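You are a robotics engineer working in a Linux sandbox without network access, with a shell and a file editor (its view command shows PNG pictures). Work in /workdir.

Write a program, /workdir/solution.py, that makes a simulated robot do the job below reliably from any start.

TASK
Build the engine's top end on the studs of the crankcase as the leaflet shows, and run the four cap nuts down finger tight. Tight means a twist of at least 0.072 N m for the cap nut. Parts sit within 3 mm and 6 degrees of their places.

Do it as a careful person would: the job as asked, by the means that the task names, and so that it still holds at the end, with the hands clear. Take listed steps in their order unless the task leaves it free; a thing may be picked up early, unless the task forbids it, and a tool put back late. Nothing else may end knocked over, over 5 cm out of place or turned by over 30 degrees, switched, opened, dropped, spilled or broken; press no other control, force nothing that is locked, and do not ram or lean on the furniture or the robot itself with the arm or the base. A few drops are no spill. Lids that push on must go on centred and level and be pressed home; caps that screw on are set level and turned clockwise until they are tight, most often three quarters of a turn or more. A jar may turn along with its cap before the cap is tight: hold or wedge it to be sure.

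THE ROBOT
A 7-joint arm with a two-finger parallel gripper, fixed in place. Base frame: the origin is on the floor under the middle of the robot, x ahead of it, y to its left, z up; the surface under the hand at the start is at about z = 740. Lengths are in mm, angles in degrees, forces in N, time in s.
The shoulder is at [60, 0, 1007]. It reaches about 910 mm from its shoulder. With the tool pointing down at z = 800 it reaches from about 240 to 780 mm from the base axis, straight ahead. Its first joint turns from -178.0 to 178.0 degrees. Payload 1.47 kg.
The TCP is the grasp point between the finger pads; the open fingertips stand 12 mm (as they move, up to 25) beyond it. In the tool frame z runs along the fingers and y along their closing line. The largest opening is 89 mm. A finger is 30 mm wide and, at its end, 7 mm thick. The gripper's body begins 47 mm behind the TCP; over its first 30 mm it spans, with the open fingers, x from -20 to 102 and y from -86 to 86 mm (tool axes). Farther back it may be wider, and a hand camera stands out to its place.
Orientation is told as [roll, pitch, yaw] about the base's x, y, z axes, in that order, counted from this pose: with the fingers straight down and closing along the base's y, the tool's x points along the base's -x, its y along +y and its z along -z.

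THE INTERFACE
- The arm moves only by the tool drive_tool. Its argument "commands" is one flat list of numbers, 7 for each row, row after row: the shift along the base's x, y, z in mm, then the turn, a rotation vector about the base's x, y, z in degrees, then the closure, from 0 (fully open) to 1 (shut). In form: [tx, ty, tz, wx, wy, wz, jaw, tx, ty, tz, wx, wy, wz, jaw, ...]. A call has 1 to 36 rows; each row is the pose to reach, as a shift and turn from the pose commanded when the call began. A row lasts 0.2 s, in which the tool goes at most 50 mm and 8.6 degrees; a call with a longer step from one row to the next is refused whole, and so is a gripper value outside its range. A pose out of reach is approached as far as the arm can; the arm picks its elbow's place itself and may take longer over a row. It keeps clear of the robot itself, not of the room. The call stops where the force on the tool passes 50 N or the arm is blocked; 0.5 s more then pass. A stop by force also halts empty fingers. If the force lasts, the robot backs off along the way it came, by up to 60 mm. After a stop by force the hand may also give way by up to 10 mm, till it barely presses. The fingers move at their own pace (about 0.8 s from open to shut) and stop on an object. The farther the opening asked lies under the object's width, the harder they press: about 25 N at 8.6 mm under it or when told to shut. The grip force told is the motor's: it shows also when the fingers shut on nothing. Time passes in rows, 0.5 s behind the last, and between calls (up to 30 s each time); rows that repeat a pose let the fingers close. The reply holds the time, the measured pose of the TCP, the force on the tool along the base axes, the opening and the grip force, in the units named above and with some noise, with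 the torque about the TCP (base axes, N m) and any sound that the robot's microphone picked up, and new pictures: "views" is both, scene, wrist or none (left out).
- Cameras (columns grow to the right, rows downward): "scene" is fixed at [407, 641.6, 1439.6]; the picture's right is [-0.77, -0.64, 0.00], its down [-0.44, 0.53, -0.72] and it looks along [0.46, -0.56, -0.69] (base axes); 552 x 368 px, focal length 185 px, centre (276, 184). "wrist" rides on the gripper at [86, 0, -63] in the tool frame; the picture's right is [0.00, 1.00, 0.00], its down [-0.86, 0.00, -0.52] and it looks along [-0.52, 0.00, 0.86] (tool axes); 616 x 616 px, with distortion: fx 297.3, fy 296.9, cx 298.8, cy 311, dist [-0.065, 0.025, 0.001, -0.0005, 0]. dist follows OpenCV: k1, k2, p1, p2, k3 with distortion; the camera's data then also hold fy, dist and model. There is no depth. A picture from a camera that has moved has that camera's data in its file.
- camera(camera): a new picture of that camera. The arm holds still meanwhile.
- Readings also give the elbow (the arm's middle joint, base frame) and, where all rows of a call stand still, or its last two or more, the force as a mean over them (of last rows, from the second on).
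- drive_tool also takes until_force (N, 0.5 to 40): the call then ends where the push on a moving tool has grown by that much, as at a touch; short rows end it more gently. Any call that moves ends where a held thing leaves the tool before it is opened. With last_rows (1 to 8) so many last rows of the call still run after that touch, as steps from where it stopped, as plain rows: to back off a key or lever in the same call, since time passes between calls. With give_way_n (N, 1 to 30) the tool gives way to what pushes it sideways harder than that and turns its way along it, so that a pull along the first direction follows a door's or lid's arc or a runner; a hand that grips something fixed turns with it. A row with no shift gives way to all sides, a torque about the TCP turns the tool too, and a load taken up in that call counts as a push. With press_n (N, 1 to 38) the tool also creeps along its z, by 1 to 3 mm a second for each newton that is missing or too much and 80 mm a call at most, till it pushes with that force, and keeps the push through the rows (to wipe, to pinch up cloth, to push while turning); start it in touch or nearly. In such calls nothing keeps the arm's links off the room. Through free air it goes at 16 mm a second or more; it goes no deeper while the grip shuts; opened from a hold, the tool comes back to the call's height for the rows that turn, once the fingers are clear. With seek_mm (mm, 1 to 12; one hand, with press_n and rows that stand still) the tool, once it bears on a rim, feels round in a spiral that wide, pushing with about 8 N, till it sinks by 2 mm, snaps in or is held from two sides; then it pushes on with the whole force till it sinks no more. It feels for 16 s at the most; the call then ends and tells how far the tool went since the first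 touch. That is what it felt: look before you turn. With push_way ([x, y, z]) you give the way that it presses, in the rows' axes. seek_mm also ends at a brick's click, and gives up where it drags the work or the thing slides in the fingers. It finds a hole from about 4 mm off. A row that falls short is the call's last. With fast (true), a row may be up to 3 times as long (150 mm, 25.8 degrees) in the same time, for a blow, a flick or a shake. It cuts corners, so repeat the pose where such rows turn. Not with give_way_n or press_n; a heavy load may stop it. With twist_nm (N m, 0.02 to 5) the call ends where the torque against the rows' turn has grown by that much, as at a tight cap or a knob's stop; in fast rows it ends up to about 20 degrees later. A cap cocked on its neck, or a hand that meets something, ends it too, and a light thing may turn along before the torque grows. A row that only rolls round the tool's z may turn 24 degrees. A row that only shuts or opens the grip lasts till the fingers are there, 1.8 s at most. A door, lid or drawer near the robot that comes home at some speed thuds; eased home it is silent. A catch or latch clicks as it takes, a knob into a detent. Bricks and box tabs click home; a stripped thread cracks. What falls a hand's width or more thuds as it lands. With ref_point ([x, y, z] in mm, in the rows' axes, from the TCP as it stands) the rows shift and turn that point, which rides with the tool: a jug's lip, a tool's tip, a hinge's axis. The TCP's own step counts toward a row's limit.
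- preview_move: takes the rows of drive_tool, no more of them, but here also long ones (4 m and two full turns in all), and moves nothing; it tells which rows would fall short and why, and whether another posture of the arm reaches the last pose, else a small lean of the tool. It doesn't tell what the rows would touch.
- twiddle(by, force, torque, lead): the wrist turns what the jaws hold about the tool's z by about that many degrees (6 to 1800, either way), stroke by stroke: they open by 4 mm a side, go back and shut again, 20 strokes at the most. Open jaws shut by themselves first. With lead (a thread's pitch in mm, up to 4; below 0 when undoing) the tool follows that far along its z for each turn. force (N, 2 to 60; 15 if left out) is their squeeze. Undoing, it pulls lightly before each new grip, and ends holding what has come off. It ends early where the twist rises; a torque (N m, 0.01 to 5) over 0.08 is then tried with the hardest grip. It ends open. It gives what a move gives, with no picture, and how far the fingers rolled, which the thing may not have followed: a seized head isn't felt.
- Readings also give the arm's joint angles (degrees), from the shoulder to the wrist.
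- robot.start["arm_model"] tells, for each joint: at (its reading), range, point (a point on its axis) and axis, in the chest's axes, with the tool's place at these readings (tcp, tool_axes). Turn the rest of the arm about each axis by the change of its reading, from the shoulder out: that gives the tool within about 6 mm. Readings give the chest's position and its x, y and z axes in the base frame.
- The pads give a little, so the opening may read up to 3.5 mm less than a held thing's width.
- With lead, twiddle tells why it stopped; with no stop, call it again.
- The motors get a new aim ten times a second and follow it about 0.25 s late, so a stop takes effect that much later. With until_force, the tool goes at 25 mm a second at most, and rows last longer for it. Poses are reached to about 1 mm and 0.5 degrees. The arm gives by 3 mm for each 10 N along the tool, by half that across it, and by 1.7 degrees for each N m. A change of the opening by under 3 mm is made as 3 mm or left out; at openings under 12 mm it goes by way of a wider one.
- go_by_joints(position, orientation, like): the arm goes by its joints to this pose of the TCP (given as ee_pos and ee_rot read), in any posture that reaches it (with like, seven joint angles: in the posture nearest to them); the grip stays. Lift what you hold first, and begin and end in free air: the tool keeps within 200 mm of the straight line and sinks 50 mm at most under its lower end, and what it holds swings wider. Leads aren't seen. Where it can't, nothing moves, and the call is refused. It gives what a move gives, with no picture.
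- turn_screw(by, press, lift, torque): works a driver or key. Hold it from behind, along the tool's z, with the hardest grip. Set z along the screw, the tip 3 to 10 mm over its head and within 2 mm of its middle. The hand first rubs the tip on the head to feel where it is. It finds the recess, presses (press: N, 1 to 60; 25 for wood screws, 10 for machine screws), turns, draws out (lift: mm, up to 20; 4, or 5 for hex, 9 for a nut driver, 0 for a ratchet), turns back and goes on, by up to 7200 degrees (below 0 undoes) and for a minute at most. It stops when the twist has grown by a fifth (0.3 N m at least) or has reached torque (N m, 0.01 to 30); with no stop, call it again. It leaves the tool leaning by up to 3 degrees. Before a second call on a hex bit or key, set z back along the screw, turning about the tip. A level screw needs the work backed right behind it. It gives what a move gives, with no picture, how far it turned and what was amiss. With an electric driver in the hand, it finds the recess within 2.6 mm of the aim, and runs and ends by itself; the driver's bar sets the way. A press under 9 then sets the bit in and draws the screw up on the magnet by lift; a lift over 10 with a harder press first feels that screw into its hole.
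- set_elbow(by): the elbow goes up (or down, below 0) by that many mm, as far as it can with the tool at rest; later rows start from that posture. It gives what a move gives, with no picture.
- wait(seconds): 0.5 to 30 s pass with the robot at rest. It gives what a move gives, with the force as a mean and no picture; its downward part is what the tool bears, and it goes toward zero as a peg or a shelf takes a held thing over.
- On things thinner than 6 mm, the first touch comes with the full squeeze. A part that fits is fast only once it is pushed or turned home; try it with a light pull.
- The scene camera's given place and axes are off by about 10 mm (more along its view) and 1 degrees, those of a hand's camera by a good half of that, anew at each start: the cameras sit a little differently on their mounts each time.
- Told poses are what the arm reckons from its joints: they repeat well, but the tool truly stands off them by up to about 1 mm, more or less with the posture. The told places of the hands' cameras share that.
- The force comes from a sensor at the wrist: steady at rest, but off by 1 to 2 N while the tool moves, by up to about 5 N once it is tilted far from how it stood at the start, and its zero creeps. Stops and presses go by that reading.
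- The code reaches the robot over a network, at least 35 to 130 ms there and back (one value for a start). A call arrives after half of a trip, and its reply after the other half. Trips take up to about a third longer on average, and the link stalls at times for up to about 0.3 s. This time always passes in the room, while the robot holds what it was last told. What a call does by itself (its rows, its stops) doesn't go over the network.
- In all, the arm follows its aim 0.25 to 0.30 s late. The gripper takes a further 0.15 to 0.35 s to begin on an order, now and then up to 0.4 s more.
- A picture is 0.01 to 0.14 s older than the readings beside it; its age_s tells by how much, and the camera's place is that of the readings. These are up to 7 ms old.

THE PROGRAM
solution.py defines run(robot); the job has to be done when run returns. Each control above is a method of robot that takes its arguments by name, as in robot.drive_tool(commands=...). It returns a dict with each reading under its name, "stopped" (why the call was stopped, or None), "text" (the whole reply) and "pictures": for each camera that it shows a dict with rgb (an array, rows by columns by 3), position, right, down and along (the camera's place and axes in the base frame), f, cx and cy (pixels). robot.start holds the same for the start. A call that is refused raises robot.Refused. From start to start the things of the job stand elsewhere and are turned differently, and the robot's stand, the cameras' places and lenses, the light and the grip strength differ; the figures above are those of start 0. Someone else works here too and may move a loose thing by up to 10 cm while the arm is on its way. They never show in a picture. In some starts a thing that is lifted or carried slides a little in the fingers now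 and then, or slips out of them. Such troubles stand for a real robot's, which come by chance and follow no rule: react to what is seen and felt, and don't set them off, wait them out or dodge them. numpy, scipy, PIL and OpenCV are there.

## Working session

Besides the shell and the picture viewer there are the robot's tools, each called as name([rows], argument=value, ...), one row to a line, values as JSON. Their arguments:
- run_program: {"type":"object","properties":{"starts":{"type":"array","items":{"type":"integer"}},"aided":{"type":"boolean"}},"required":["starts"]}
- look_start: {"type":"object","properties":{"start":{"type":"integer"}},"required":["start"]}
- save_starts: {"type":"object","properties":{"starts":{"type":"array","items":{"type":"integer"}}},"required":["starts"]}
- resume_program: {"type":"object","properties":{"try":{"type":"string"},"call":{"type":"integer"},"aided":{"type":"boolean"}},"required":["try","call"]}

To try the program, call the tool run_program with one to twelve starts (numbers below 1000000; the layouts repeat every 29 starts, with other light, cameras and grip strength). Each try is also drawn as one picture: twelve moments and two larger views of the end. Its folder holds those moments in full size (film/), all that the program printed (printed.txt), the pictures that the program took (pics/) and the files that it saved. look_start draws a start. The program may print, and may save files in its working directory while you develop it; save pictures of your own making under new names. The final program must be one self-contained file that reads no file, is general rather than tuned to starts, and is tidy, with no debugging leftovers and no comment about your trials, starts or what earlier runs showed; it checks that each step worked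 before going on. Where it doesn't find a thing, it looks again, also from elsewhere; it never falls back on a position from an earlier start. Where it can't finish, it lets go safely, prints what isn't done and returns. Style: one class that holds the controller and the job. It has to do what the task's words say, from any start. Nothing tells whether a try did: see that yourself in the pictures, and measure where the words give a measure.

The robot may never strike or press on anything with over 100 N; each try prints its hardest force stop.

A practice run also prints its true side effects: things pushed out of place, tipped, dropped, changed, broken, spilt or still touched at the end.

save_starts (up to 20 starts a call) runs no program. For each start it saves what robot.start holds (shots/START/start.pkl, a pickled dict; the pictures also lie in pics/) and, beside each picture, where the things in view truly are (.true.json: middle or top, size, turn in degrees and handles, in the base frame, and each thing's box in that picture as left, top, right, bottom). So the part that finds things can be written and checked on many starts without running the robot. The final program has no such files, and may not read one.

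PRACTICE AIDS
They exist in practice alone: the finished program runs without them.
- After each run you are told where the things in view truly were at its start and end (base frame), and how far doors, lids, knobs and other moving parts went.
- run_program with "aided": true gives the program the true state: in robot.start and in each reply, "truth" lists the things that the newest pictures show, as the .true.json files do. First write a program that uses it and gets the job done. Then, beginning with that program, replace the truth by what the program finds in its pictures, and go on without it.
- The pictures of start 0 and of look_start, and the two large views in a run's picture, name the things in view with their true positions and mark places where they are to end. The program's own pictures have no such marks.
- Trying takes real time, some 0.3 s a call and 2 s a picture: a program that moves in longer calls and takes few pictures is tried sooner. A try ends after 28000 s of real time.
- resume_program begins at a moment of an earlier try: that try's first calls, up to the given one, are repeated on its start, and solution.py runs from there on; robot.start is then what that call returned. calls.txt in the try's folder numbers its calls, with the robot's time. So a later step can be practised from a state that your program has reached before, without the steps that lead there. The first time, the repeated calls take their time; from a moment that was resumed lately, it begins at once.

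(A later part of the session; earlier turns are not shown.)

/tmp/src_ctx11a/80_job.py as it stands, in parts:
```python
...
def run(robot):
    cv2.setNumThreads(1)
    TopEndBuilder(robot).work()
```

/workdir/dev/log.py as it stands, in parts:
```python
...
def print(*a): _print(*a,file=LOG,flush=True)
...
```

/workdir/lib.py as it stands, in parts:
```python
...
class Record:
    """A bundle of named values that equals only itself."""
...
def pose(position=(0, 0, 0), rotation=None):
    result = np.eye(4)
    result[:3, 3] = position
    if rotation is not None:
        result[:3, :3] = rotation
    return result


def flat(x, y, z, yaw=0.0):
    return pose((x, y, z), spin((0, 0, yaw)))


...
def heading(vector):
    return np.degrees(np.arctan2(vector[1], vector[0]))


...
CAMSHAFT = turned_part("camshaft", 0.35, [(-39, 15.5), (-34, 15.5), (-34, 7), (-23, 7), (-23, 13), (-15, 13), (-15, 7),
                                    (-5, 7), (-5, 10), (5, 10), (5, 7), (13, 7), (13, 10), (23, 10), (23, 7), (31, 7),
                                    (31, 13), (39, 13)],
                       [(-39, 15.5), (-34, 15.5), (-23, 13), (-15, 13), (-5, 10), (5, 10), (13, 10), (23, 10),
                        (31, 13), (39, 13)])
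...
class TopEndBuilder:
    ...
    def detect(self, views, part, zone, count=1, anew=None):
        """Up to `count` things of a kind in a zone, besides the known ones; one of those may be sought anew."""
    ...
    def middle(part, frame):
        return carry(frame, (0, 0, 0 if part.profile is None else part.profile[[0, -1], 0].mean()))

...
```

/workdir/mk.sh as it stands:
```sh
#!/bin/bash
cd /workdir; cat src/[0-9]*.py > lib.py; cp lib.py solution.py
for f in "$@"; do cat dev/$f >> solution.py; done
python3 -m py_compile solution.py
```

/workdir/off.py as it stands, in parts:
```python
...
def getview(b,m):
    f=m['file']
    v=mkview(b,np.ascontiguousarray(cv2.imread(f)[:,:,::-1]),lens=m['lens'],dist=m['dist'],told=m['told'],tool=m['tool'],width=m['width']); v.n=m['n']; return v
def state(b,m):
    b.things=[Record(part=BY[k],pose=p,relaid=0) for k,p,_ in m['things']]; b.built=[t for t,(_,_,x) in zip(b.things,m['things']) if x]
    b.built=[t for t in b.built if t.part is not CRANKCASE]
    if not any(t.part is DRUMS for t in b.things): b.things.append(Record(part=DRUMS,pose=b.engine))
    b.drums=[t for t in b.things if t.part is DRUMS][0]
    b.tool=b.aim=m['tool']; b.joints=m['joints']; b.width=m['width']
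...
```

```bash
cd /workdir; cat src/65_dragging.py src/70_handling.py
```

```text
    # ------------------------------------------------------------------ drawing a thing out of a tight place

    def touches(self, chart, thing):
        """Costs and poses of the shut hand with its fingertips on a thing's top; the cheapest first."""
        top = np.r_[self.middle(thing.part, thing.pose)[:2], carry(thing.pose, bulk(thing.part))[:, 2].max()]
        tops = carry(thing.pose, TOUCH_SPOTS[thing.part]) if thing.part in TOUCH_SPOTS else [top]
        options = []
        for side, lean, roll in itertools.product(range(0, 360, 15), (0, 10, -10, 20, -20, -30, -45), range(-24, 25, 8)):
            rotation = attitude(side, lean, roll)
            for top, spot in itertools.product(tops, itertools.product((-13, 0, 13), (-5, 0, 5))):
                lowest = rotation[2, :2] @ spot + np.abs(rotation[2, :2]) @ (13, 5) < 0.1
                if lowest or thing.part in (DOWEL, NUT) and np.hypot(lean, roll) < 25:
                    tool = pose(top, rotation) @ pose(-np.r_[spot, tip_reach(0)])
                    if self.leeway(chart, tool, 0, 0) > 1:
                        tight = CRAMPED[self.room(chart, tool, [0])] + sum(gap(tool, old)[0] < 8 for old in self.failed)
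                        options.append((np.hypot(lean, roll) / 8 + np.linalg.norm(spot) / 15 + tight, tool))
        return sorted(options, key=first)

    def slides(self, thing):
        """The shifts that are open to a thing; first those that end in the open and within easy reach."""
        relief, middle = self.relief([thing]), self.middle(thing.part, thing.pose)
        cloud = carry(thing.pose, bulk(thing.part))
        foot, core = cloud[:, 2].min(), middle + 0.6 * (cloud - middle)
        room = cv2.distanceTransform(np.uint8(relief < foot + 18), cv2.DIST_L2, 5)
        step = max(foot + 3.5, self.lookup(relief, core).max())
        options = []
        for way in range(0, 360, 10):
            for length in range(3, 41 if thing.part.profile is not None else 91, 3):
                shift = length * bearing(way)
                under = self.lookup(relief, core + shift)
                if under.max() > step or not self.lookup(self.bench_top, core + 1.3 * shift).all():
                    break
                far = max(np.linalg.norm((middle + shift - self.shoulder)[:2]) - 650, 0)
                cost = far / 3 + length / 10 + 4 * (under.min() < foot - 4) - min(self.lookup(room, core + shift).min(), 40)
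                options.append((cost, shift))
        return [shift for _, shift in sorted(options, key=first)]

    def dragging(self, thing):
        """The hand's pose and the shift for a drag; if possible one after which the thing can be taken."""
        def awkwardness(touch):
            cost, tool = touch
            ahead = carry(tool, tip_reach(0) * UP) - self.middle(thing.part, thing.pose)
            return cost + 8 * abs(tool[:3, 2] @ unit(shift)) + (thing.part not in CASTINGS) * ahead @ unit(shift) / 5

        chart, plans = self.chart([thing]), []
        usable = (touch for touch in self.touches(chart, thing) if self.reachable(chart, touch[1], 0))
        touches = list(itertools.islice(usable, 60))
        for shift in self.slides(thing):
            if any(np.linalg.norm(shift - other) < 0.35 * np.linalg.norm(shift) for _, other in plans):
                continue
            for _, tool in sorted(touches, key=awkwardness):
                if all(self.leeway(chart, shifted(tool, part * shift), 0, 0) > 0 for part in (0.33, 0.67, 1)) \
                        and self.reachable(chart, shifted(tool, shift), 0):
                    plans.append((tool, shift))
                    if self.choose(Record(part=thing.part, pose=shifted(thing.pose, shift), relaid=0), None, [thing]):
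                        return plans[-1]
                    break
            if len(plans) > 5:
                break
        if not plans:
            self.doubtful.append(self.middle(thing.part, thing.pose))
            raise Mishap(f"the {thing.part.name} can't be got at")
        return plans[0]

    def drag(self, thing):
        """Draws a thing along with the shut fingertips pressed lightly on its top."""
        if thing.part.tint or self.on_engine(thing):
            raise Mishap(f"the {thing.part.name} can't be got at")
        tool, shift = self.dragging(thing)
        self.failed.append(tool)
        self.set_width(0)
        self.lower_by_steps(self.approach(shifted(tool, 6 * UP)))
        if self.sink(tool[2, 3] - 6, 1.5, 2) or self.tool[2, 3] > tool[2, 3] + 4:
            raise Mishap(f"the fingertips do not find the top of the {thing.part.name}")
        count, start = int(np.linalg.norm(shift) / 3) + 1, self.tool
        self.rub(np.outer(np.r_[0, 0, 0:count + 1] / count, np.r_[shift, 0, 0, 0]), DRAG_PRESS.get(thing.part, 5))
        thing.pose = shifted(thing.pose, (self.tool[:3, 3] - start[:3, 3]) * (1, 1, 0))
        self.rise()
        self.locate(thing)

    def rub(self, rows, press, way=-UP, **options):
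        """Runs through rows with the fingers pressed against something."""
        self.drive(rows, press_n=press, push_way=way.tolist(), **options)
        self.aim = self.tool

    def rolling(self, thing):
        """How to roll a thing that stands in a corner outward along the crankcase's end, or None.

        The shut fingers start with their narrow side 3 mm off it, slanted to pass under the round end.
        """
        part, foot = thing.part, self.middle(thing.part, thing.pose) - thing.part.height / 2 * UP
        x, y, _ = carry(inverse(self.engine), foot)
        away, outward, radius = np.sign(x) * self.engine[:3, 0], np.sign(y) * self.engine[:3, 1], part.profile[0, 1]
        slack, length = max(x - CASE_BODY[1], CASE_BODY[0] - x) - radius, min(12, 2 * (CASE_BODY[2] + 1 - abs(y)))
        if lying(thing.pose) or slack > 16 or length < 3:
            return None
        chart, under = self.chart([thing]), self.close_chart([thing, self.drums])
        pinch, stroke = -(3 + slack) * away, length * outward
        for height, ahead, roll, end in itertools.product((3.5, 5.5, 7.5, 9), (0, 2), (36, 30, 24, 20, 16), (1, -1)):
            rotation = spin(roll * np.cross(UP, outward)) @ attitude(heading(end * away))
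            corner = (-15 * end, 7 * np.sign(rotation[:, 1] @ outward), tip_reach(0))
            tool = pose(foot + (radius + 3) * away + ahead * outward + height * UP - rotation @ corner, rotation)
            stages = [shifted(tool, shift) for shift in (0, pinch, pinch + stroke)]
            if all(self.case_gap(stage, 0) > 0.7 and self.reachable(under, stage, 0) for stage in stages) \
                    and self.reachable(chart, tool @ pose(-SLANT_IN * UP), 0):
                return tool, pinch, stroke
        return None

    def roll_out(self, thing, tool, pinch, stroke):
        self.set_width(0)
        self.lower_by_steps(self.approach(tool @ pose(-SLANT_IN * UP)))
        if self.close_in(tool) > 2.5:
            raise Mishap(f"something is in the fingers' way to the {thing.part.name}")
        self.glide(shifted(tool, pinch + 2 * unit(pinch)), 1.5, until_force=3)
        self.rub(np.outer(np.r_[0, 0:9] / 8, np.r_[stroke, 0, 0, 0]), 4, unit(pinch))
        self.glide(shifted(self.aim, -3 * unit(pinch)), 2)
        thing.pose = shifted(thing.pose, pinch - 3 * unit(pinch) + stroke / 2)
        self.rise()

    def pressing(self, thing, seat):
        """The best pose of the hand with a corner of each fingertip on the long sides of a gasket on its seat."""
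        chart, options = self.chart([thing]), []
        for side, lean, x in itertools.product((0, 180), range(-55, 56, 5), range(-16, 17, 4)):
            tool = self.pinch(carry(seat, (x, 0, 0.5)), seat[:3, :3] @ attitude(side, lean), (15 * np.sign(lean), 0),
                              PRESSING_WIDTH, PRESSING_WIDTH, 0).tool
            if all(self.leeway(chart, shifted(tool, along * seat[:3, 0]), PRESSING_WIDTH, 0) > 0 for along in (-3, 0, 3)):
                options.append((abs(x) / 8 + abs(lean) / 15 + 2 * sum(gap(tool, old)[0] < 5 for old in self.failed), tool))
        for _, tool in sorted(options, key=first):
            if self.reachable(chart, tool, PRESSING_WIDTH):
                return tool
        raise Mishap(f"the {thing.part.name} can't be got at")

    def rub_in(self, thing, seat):
        """Works a gasket that has stuck down over the dowels, with the fingertips going round in small circles."""
        tool = self.pressing(thing, seat)
        self.failed.append(tool)
        self.set_width(PRESSING_WIDTH)
        above = shifted(tool, (carry(thing.pose, bulk(thing.part))[:, 2].max() - seat[2, 3] + 5) * UP)
        self.lower_by_steps(self.approach(above))
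        for radius in (1.2, 1.8, 2.2):
            self.sink(tool[2, 3] - 1.5, 1.5, 3)
            if self.tool[2, 3] < tool[2, 3] + 0.7:
                break
            self.rub(circling(radius), 4, ref_point=((seat[:3, 3] - tool[:3, 3]) * (1, 1, 0)).tolist())
        self.rise()

    def shake_down(self, thing, seat):
        """Works a casting that has stuck down the studs, held by its top and going round in small circles."""
        chart = self.chart([thing])
        grasps = [grasp for grasp in self.casting_grasps(thing) if grasp.exact and self.fit_in(chart, thing, grasp, False)]
        for grasp in sorted(grasps, key=lambda grasp: grasp.cost):
            if all(self.reachable(chart, shifted(grasp.tool, -drop * UP), grasp.opening) for drop in (0, 6)):
                break
        else:
            raise Mishap(f"the {thing.part.name} can't be got at")
        self.grip(thing, grasp)
        start = self.aim
        for radius in (1.5, 2.5):
            if self.sink(max(start[2, 3] - 5, start[2, 3] + seat[2, 3] - thing.pose[2, 3]), 1, 6):
                break
            self.drive(circling(radius) - (0, 0, 2, 0, 0, 0), ref_point=((seat[:3, 3] - start[:3, 3]) * (1, 1, 0)).tolist())
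            self.aim = shifted(self.aim, -2 * UP)
        self.let_go(seat)

    def coax(self, thing, seat):
        """Brings down a flat part that has stuck on the studs; False if it is better lifted off and put on anew."""
        off = thing.pose[:3, 3] - seat[:3, 3]
        thing.relaid += 1
        if np.hypot(*off[:2]) > 5 or off[2] > self.entry_height(thing.part, seat) - 5 or thing.relaid % 3 == 0:
            if self.choose(thing, seat):
                return False
        (self.rub_in if thing.part.tint else self.shake_down)(thing, seat)
        return True

    # ------------------------------------------------------------------ handling

    def grip(self, thing, grasp):
        name = thing.part.name
        self.set_width(grasp.opening)
        path = self.approach(grasp.start)
        self.failed.append(grasp.tool)
        self.lower_by_steps(path)
        if not self.on_engine(thing):
            self.confirm(thing)
        if self.close_in(grasp.tool) > 2.5:
            raise Mishap(f"something is in the fingers' way to the {name}")
        self.set_width(grasp.squeeze)
        least = max(grasp.hold - 5, 0.7 * grasp.hold, grasp.squeeze + 1.2)
        if not least < self.width < grasp.hold + 7:
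            self.set_width(grasp.opening)
            if thing not in self.built:
                self.things.remove(thing)
                self.strayed = thing.part
            raise Mishap(f"the fingers did not get the {name}")
        self.things.remove(thing)
        self.held = Record(thing=thing, grip=grasp.grip, least=least, widths=grasp.widths)

    def take(self, thing, grasp):
        self.grip(thing, grasp)
        if not (self.glide(grasp.start, 5, until_force=20) and self.rise()):
            self.let_go(self.tool @ grasp.grip)
            raise Mishap(f"the {thing.part.name} does not come free")
        self.failed.pop()

    def let_go(self, frame):
        """Opens the fingers and leaves the thing, which is taken to be at that pose."""
        held, self.held = self.held, None
        self.set_width(held.widths[1])
        held.thing.pose = frame
        self.things.append(held.thing)
        self.rise()

    def inspect(self):
        """Measures how the held thing sits in the fingers; of a slim one, too little shows."""
        held, part = self.held, self.held.thing.part
        if part.profile is not None and self.width < 40:
            return
        view, fits = self.snap(), []
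        as_taken = self.fit_part([view], part, self.tool @ held.grip, (0.4, 0.3, 0.4, 0.4, 0.7, 0.4), (2, 2), self.tool)[1]
        for start in [np.zeros(3)] + [6 * bearing(angle)[[0, 2, 1]] for angle in range(0, 360, 60)]:
            frame, share = self.fit_part([view], part, self.tool @ shifted(held.grip, start), (3, 1, 3, 3, 5, 4),
                                         (10, 6, 4, 2, 2), self.tool)
            fits.append((share - 0.06 * start.any(), inverse(self.tool) @ frame))
        share, grip = max(fits, key=first)
        if share > 0.45 and (part in CASTINGS or as_taken < 0.33 and gap(grip, held.grip)[0] > 2.5):
            held.grip = grip

    def put_down(self):
        """Sets the held thing down at a free place or, if there is none, where it was taken from."""
        held, thing = self.held, self.held.thing
        plan = self.parking(self.chart(), thing.part, self.sites(thing), held.grip, held.widths)
        if plan is None and self.on_engine(thing):
            raise Mishap(f"there is no place to set the {thing.part.name} down")
        tool, rest = (plan.tool, plan.rest) if plan else (thing.pose @ inverse(held.grip), thing.pose)
        self.failed.append(tool)
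        self.lower_by_steps(self.approach(tool)[:-1])
        if self.close_in(tool) > 12:
            raise Mishap(f"the place for the {thing.part.name} is not free")
        self.failed.pop()
        thing.relaid += 1
        self.let_go(rest)

    def put_on(self, seat):
        """Brings the held part down the studs; False if it sits in the fingers so that this can't be done."""
        held = self.held
        part, chart, taken = held.thing.part, self.chart(), held.grip
        if plan := self.seating(chart, part, seat, taken, held.widths):
            self.travel(shifted(plan.target @ inverse(taken), (plan.entry + HOVER) * UP))
            self.inspect()
            as_taken = np.all(np.less(gap(taken, held.grip), 3))
            plan = self.seating(chart, part, seat, held.grip, held.widths) or as_taken and plan
        if not plan:
            return False
        goal = plan.target @ inverse(held.grip)
        self.travel(shifted(goal, (plan.entry + HOVER) * UP))
        self.settle(shifted(goal, (plan.entry + 8) * UP), 10)
        if part is NUT:
            self.start_nut(shifted(goal, plan.entry * UP))
            self.run_down(goal[2, 3])
        else:
            self.lower(goal[2, 3] + max(plan.fall + 10, plan.entry - 20), goal[2, 3] + plan.fall)
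        self.let_go(seat)
        return True

    def sink(self, height, pace, force=5):
        """Takes the tool straight down to a height; False if it meets something first."""
        way = height - self.aim[2, 3]
        return way > -0.2 or self.glide(shifted(self.aim, way * UP), pace, until_force=force)

    def lower(self, entered, height):
        """Takes the held part onto the studs and down them; a rigid one that bears on their tips feels its way in."""
        for _ in range(3):
            if self.sink(entered, 2) or self.held.thing.part.tint:
                break
            self.feel()
        if self.tool[2, 3] > entered + 2:
            raise Mishap(f"the {self.held.thing.part.name} does not go onto the studs")
        if any(self.sink(height + 10, 5) for _ in range(3)):
            self.sink(height, 1.5)

    def feel(self):
        self.pause(3, press_n=9, seek_mm=3, push_way=[0, 0, -1])
        self.aim = self.tool
        self.check_hold()

    def start_nut(self, entry):
        """Sets the held nut on its stud's tip."""
        self.glide(shifted(entry, -3.5 * UP), 1, until_force=4)
        if self.tool[2, 3] > entry[2, 3] - 1.2:
            self.feel()
        off = self.tool[:3, 3] - entry[:3, 3]
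        if off[2] > -1.2 or np.hypot(*off[:2]) > 2.5:
            raise Mishap("the cap nut does not find its stud")

    def turn_nut(self, by):
        """Turns the nut between the fingers; returns why that stopped, if it did."""
        axis = self.aim
        stopped = self.call("twiddle", by=by, force=15, torque=NUT_TWIST * (1 if by > 0 else 2),
                            lead=np.sign(by).item())["stopped"]
        self.aim, self.jaw = self.tool, 1 - self.width / FULL_OPEN if self.width > 17 else 1.0
        if not stopped:
            self.settle(shifted(axis, (self.tool[2, 3] - axis[2, 3]) * UP), 5)
        return stopped

    def run_down(self, height):
        """Turns the nut until it is tight, with the tool at about that height.

        A nut that binds high up is undone, and one that doesn't take is lifted off.
        """
        start = self.tool[2, 3]
        for _ in range(7):
            stopped = self.turn_nut(720)
            if self.tool[2, 3] < height - 4 or stopped and self.tool[2, 3] > height + 3.5:
                break
            if stopped and self.tight(stopped):
                return
        self.turn_nut(-min(1800, 360 * (start - self.tool[2, 3] + 1)))
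        self.set_width(0)
        self.check_hold()
        raise Mishap("the cap nut does not run down")

    def tighten(self, nut, seat):
        """Turns a nut that is on its stud until it is tight."""
        chart = self.chart([nut])
        grasps = [grasp for grasp in self.standing_grasps(nut) if grasp.cost == 0
                  and self.fit_in(chart, nut, grasp, False) and self.reachable(chart, grasp.tool, grasp.opening)]
        if not grasps:
            raise Mishap("a cap nut can't be got at")
        grasp = min(grasps, key=lambda grasp: grasp.cost + abs(self.solve(grasp.tool)[6]) / 200)
        self.grip(nut, grasp)
        self.failed.pop()
        self.run_down(grasp.tool[2, 3] + seat[2, 3] - nut.pose[2, 3])
        self.let_go(seat)

    @staticmethod
    def tight(stopped):
        twist = re.search(r"([\d.]+) N m", stopped)
        return "torque asked for" in stopped or bool(twist) and float(twist[1]) > 0.8 * NUT_TWIST
```

```bash
cd /workdir; cat src/80_job.py; cat > /tmp/cc.py <<'E'
import sys; sys.path.insert(0,'/workdir')
from off import *
for name in ('050_start21','050_start156','050_start20','050_start23'):
    b=run(name)
    L=[m for m in b.M if m['tag']=='locate' and m['info'][0]=='camshaft']
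    for i in range(0,len(L)-1):
        if L[i+1]['n']-L[i]['n']>12: continue
        state(b,L[i]); V=[getview(b,m) for m in L[i:i+2]]
        t=[t for t in b.things if t.part is CAMSHAFT][0]
        mid=b.middle(CAMSHAFT,t.pose); zone=Record(frame=flat(*mid[:2],b.bench),half=[64]*2)
        f=b.detect(V,CAMSHAFT,zone,anew=t)
        print(name,L[i]['n'],'old',round(heading(t.pose[:3,2])),'new',f and (round(heading(f[0].pose[:3,2])),round(f[0].score,2),b.middle(CAMSHAFT,f[0].pose)))
E
./mk.sh log.py; python3 /tmp/cc.py
```

```text
    # ------------------------------------------------------------------ the job

    def loose(self):
        return [thing for thing in self.things if thing not in self.built and thing.part not in FIXTURES]

    def select(self, part, seat):
        """The thing of a kind that is easiest to bring to a seat; first of all one that is on the engine."""
        things = [thing for thing in self.loose() if thing.part is part]
        if not things:
            raise Mishap(f"no {part.name} is in sight")

        def trouble(thing):
            grasp = self.choose(thing, seat)
            return not self.on_engine(thing), grasp.cost - 3 * thing.relaid if grasp else np.inf

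        return min(things, key=trouble) if len(things) > 1 else things[0]

    def riders(self, thing):
        """The loose things that lie on a gasket."""
        def rides(other):
            cloud = carry(inverse(thing.pose) @ other.pose, bulk(other.part))
            over = (np.abs(cloud[:, 0] + 12.4) < 53) & (np.abs(cloud[:, 1]) < 39)
            return other.part.profile is not None and over.any() and cloud[:, 2].mean() > -1

        return [other for other in self.loose() if thing.part.tint and rides(other)]

    def hindrance(self, thing, seat, spared):
        """The loose thing that keeps the hand from another, if there is one."""
        near = sorted((other for other in self.loose() if other not in spared and gap(thing.pose, other.pose)[0] < 200),
                      key=lambda other: gap(thing.pose, other.pose)[0])
        if near and self.choose(thing, seat, near):
            return next(other for count, other in enumerate(near, 1) if self.choose(thing, seat, near[:count]))
        return None

    def move(self, thing, seat=None, spared=()):
        """One move toward bringing a thing onto a seat or, with none, to a free place. True if it was put on the seat."""
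        if not self.on_engine(thing):
            self.locate(thing)
        riders, spared = self.riders(thing), (thing, *spared)
        grasp = None if riders else self.choose(thing, seat)
        if self.tucked(thing) and not (grasp and grasp.cost < AWKWARD) and (plan := self.rolling(thing)):
            self.roll_out(thing, *plan)
        elif grasp:
            self.take(thing, grasp)
            if grasp.seats and self.put_on(seat):
                return True
            self.put_down()
        elif other := riders[0] if riders else self.hindrance(thing, seat, spared):
            self.move(other, None, spared)
        else:
            self.drag(thing)
        return False

    def shut_in(self, thing):
        """Whether the stack will make a thing hard to get at by the time that it is needed."""
        if self.tucked(thing):
            return True
        turn = max(index for index, (part, _) in enumerate(STACK) if part is thing.part)
        stack = [Record(part=part, pose=self.engine @ seat) for part, seat in STACK[:turn] if part in CASTINGS]
        if not stack or thing.relaid or gap(thing.pose, self.engine)[0] > 400:
            return False
        present, costs = self.things, []
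        for standing in ([], stack):
            self.things = [other for other in present if other.part in FIXTURES] + standing
            grasp = self.choose(thing, None if thing.part.profile is not None else self.engine @ STACK[turn][1])
            costs.append(grasp.cost if grasp else np.inf)
        self.things = present
        return costs[1] >= costs[0] + 3

    def tidy(self):
        """Moves a thing that would be shut in; True if there is none."""
        thing = next(filter(self.shut_in, self.loose()), None)
        if thing:
            self.move(thing)
        return thing is None

    def missing(self, part):
        return sum(kind is part for kind, _ in STACK) - sum(thing.part is part for thing in self.things)

    def advance(self, part, seat):
        """Moves one thing: a part onto its seat, or what must be moved first. True once the part sits."""
        if self.strayed is part and self.missing(part) and (frame := self.examine(part, seat)) is not None:
            self.things.append(Record(part=part, pose=frame, relaid=0))
        self.strayed = None
        thing = self.select(part, seat)
        if part is NUT and np.linalg.norm(thing.pose[:2, 3] - seat[:2, 3]) < 3 and self.on_engine(thing):
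            self.tighten(thing, seat)
        elif not self.sits(thing, seat):
            stuck = part.profile is None and self.on_engine(thing)
            if not (stuck and self.coax(thing, seat) or self.move(thing, seat)):
                return False
        frame = self.examine(part, seat)
        if frame is None and part not in (DOWEL, NUT):
            self.things.remove(thing)
            self.strayed = part
            raise Mishap(f"the {part.name} is not seen on its seat")
        thing.pose = seat if frame is None else frame
        if not self.sits(thing, seat):
            print(f"the {part.name} has stuck over its seat; trying again")
            return False
        thing.pose = seat
        self.built.append(thing)
        return True

    def free_hand(self):
        if self.held and not self.glide(shifted(self.aim, 12 * UP), 3, until_force=20):
            self.let_go(self.tool @ self.held.grip)
        self.rise()
        if self.held:
            self.put_down()

    def recover(self):
        """Gets the hand free and empty, and looks everything over again."""
        self.free_hand()
        views = self.scan()
        self.take_stock(views)
        if any(self.missing(part) for part, _ in STACK):
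            self.take_stock(views + self.scan_engine())

    def persist(self, step, remedy, tries):
        """Repeats a step until it returns True, with the remedy after each mishap."""
        upset = None
        for _ in range(tries):
            try:
                if upset:
                    remedy()
                upset = None
                if step():
                    return
            except SETBACKS as mishap:
                upset = mishap
                print(f"{mishap}; trying again")
        raise Mishap(str(upset or "the part does not come to sit"))

    def install(self, part, seat):
        self.unreached.clear()
        self.persist(lambda: self.advance(part, seat), self.recover, 14)

    def recheck_nuts(self):
        """Goes over the nuts once more, as each may have been eased by those that came after it."""
        for nut in self.built[-4:]:
            seat = nut.pose
            self.persist(lambda: self.tighten(nut, seat) or True, self.free_hand, 3)

    def work(self):
        try:
            self.persist(self.survey, lambda: None, 3)
            try:
                self.persist(self.tidy, self.recover, 14)
            except Mishap:
                self.recover()
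            for part, seat in STACK:
                self.install(part, self.engine @ seat)
            self.recheck_nuts()
            print("The top end is built and its four cap nuts are tight.")
        except Exception as trouble:
            left = ", ".join(part.name for part, _ in STACK[len(self.built):])
            print(f"Stopped: {trouble}. " + (f"Not fitted: {left}." if left else "The cap nuts are not all checked."))
            if self.engine is not None:
                self.withdraw()

    def withdraw(self):
        """Leaves the hand empty and clear; a thing that has no better place is set down right under it."""
        with contextlib.suppress(*SETBACKS):
            self.free_hand()
        with contextlib.suppress(*SETBACKS):
            if self.held:
                self.sink(self.bench + 20, 5)
                self.let_go(self.tool @ self.held.grip)


def run(robot):
    cv2.setNumThreads(1)
    TopEndBuilder(robot).work()
050_start21 432 old 68 new (67, np.float64(0.64), array([487.85, 213.99, 766.17]))
050_start21 436 old 68 new (67, np.float64(0.64), array([489.11, 218.68, 758.64]))
050_start21 439 old -112 new (67, np.float64(0.66), array([487.9 , 213.97, 766.49]))
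050_start21 481 old -112 new (67, np.float64(0.65), array([488.02, 214.11, 766.98]))
050_start21 521 old 67 new (67, np.float64(0.63), array([488.14, 213.84, 767.22]))
050_start21 562 old 68 new (67, np.float64(0.52), array([488.21, 213.93, 767.12]))
050_start21 566 old 68 new (68, np.float64(0.57), array([491.12, 217.17, 759.07]))
050_start21 569 old -112 new (68, np.float64(0.56), array([488.37, 213.71, 767.04]))
050_start156 480 old -138 new (-139, np.float64(0.5), array([ 485.74, -270.57,  753.04]))
050_start156 523 old -146 new (-146, np.float64(0.45), array([ 487.33, -271.59,  754.84]))
050_start20 424 old -121 new (-125, np.float64(0.46), array([298.45,  65.16, 764.57]))
050_start23 370 old -169 new (-170, np.float64(0.58), array([744.31, -72.08, 757.51]))
```

```bash
cd /workdir; ./mk.sh log.py; rm -rf /tmp/src_ctx12a; cp -r src /tmp/src_ctx12a; df -h /workdir | tail -1
```

```text
/dev/vda        252G  8.9G   73G  11% /
```

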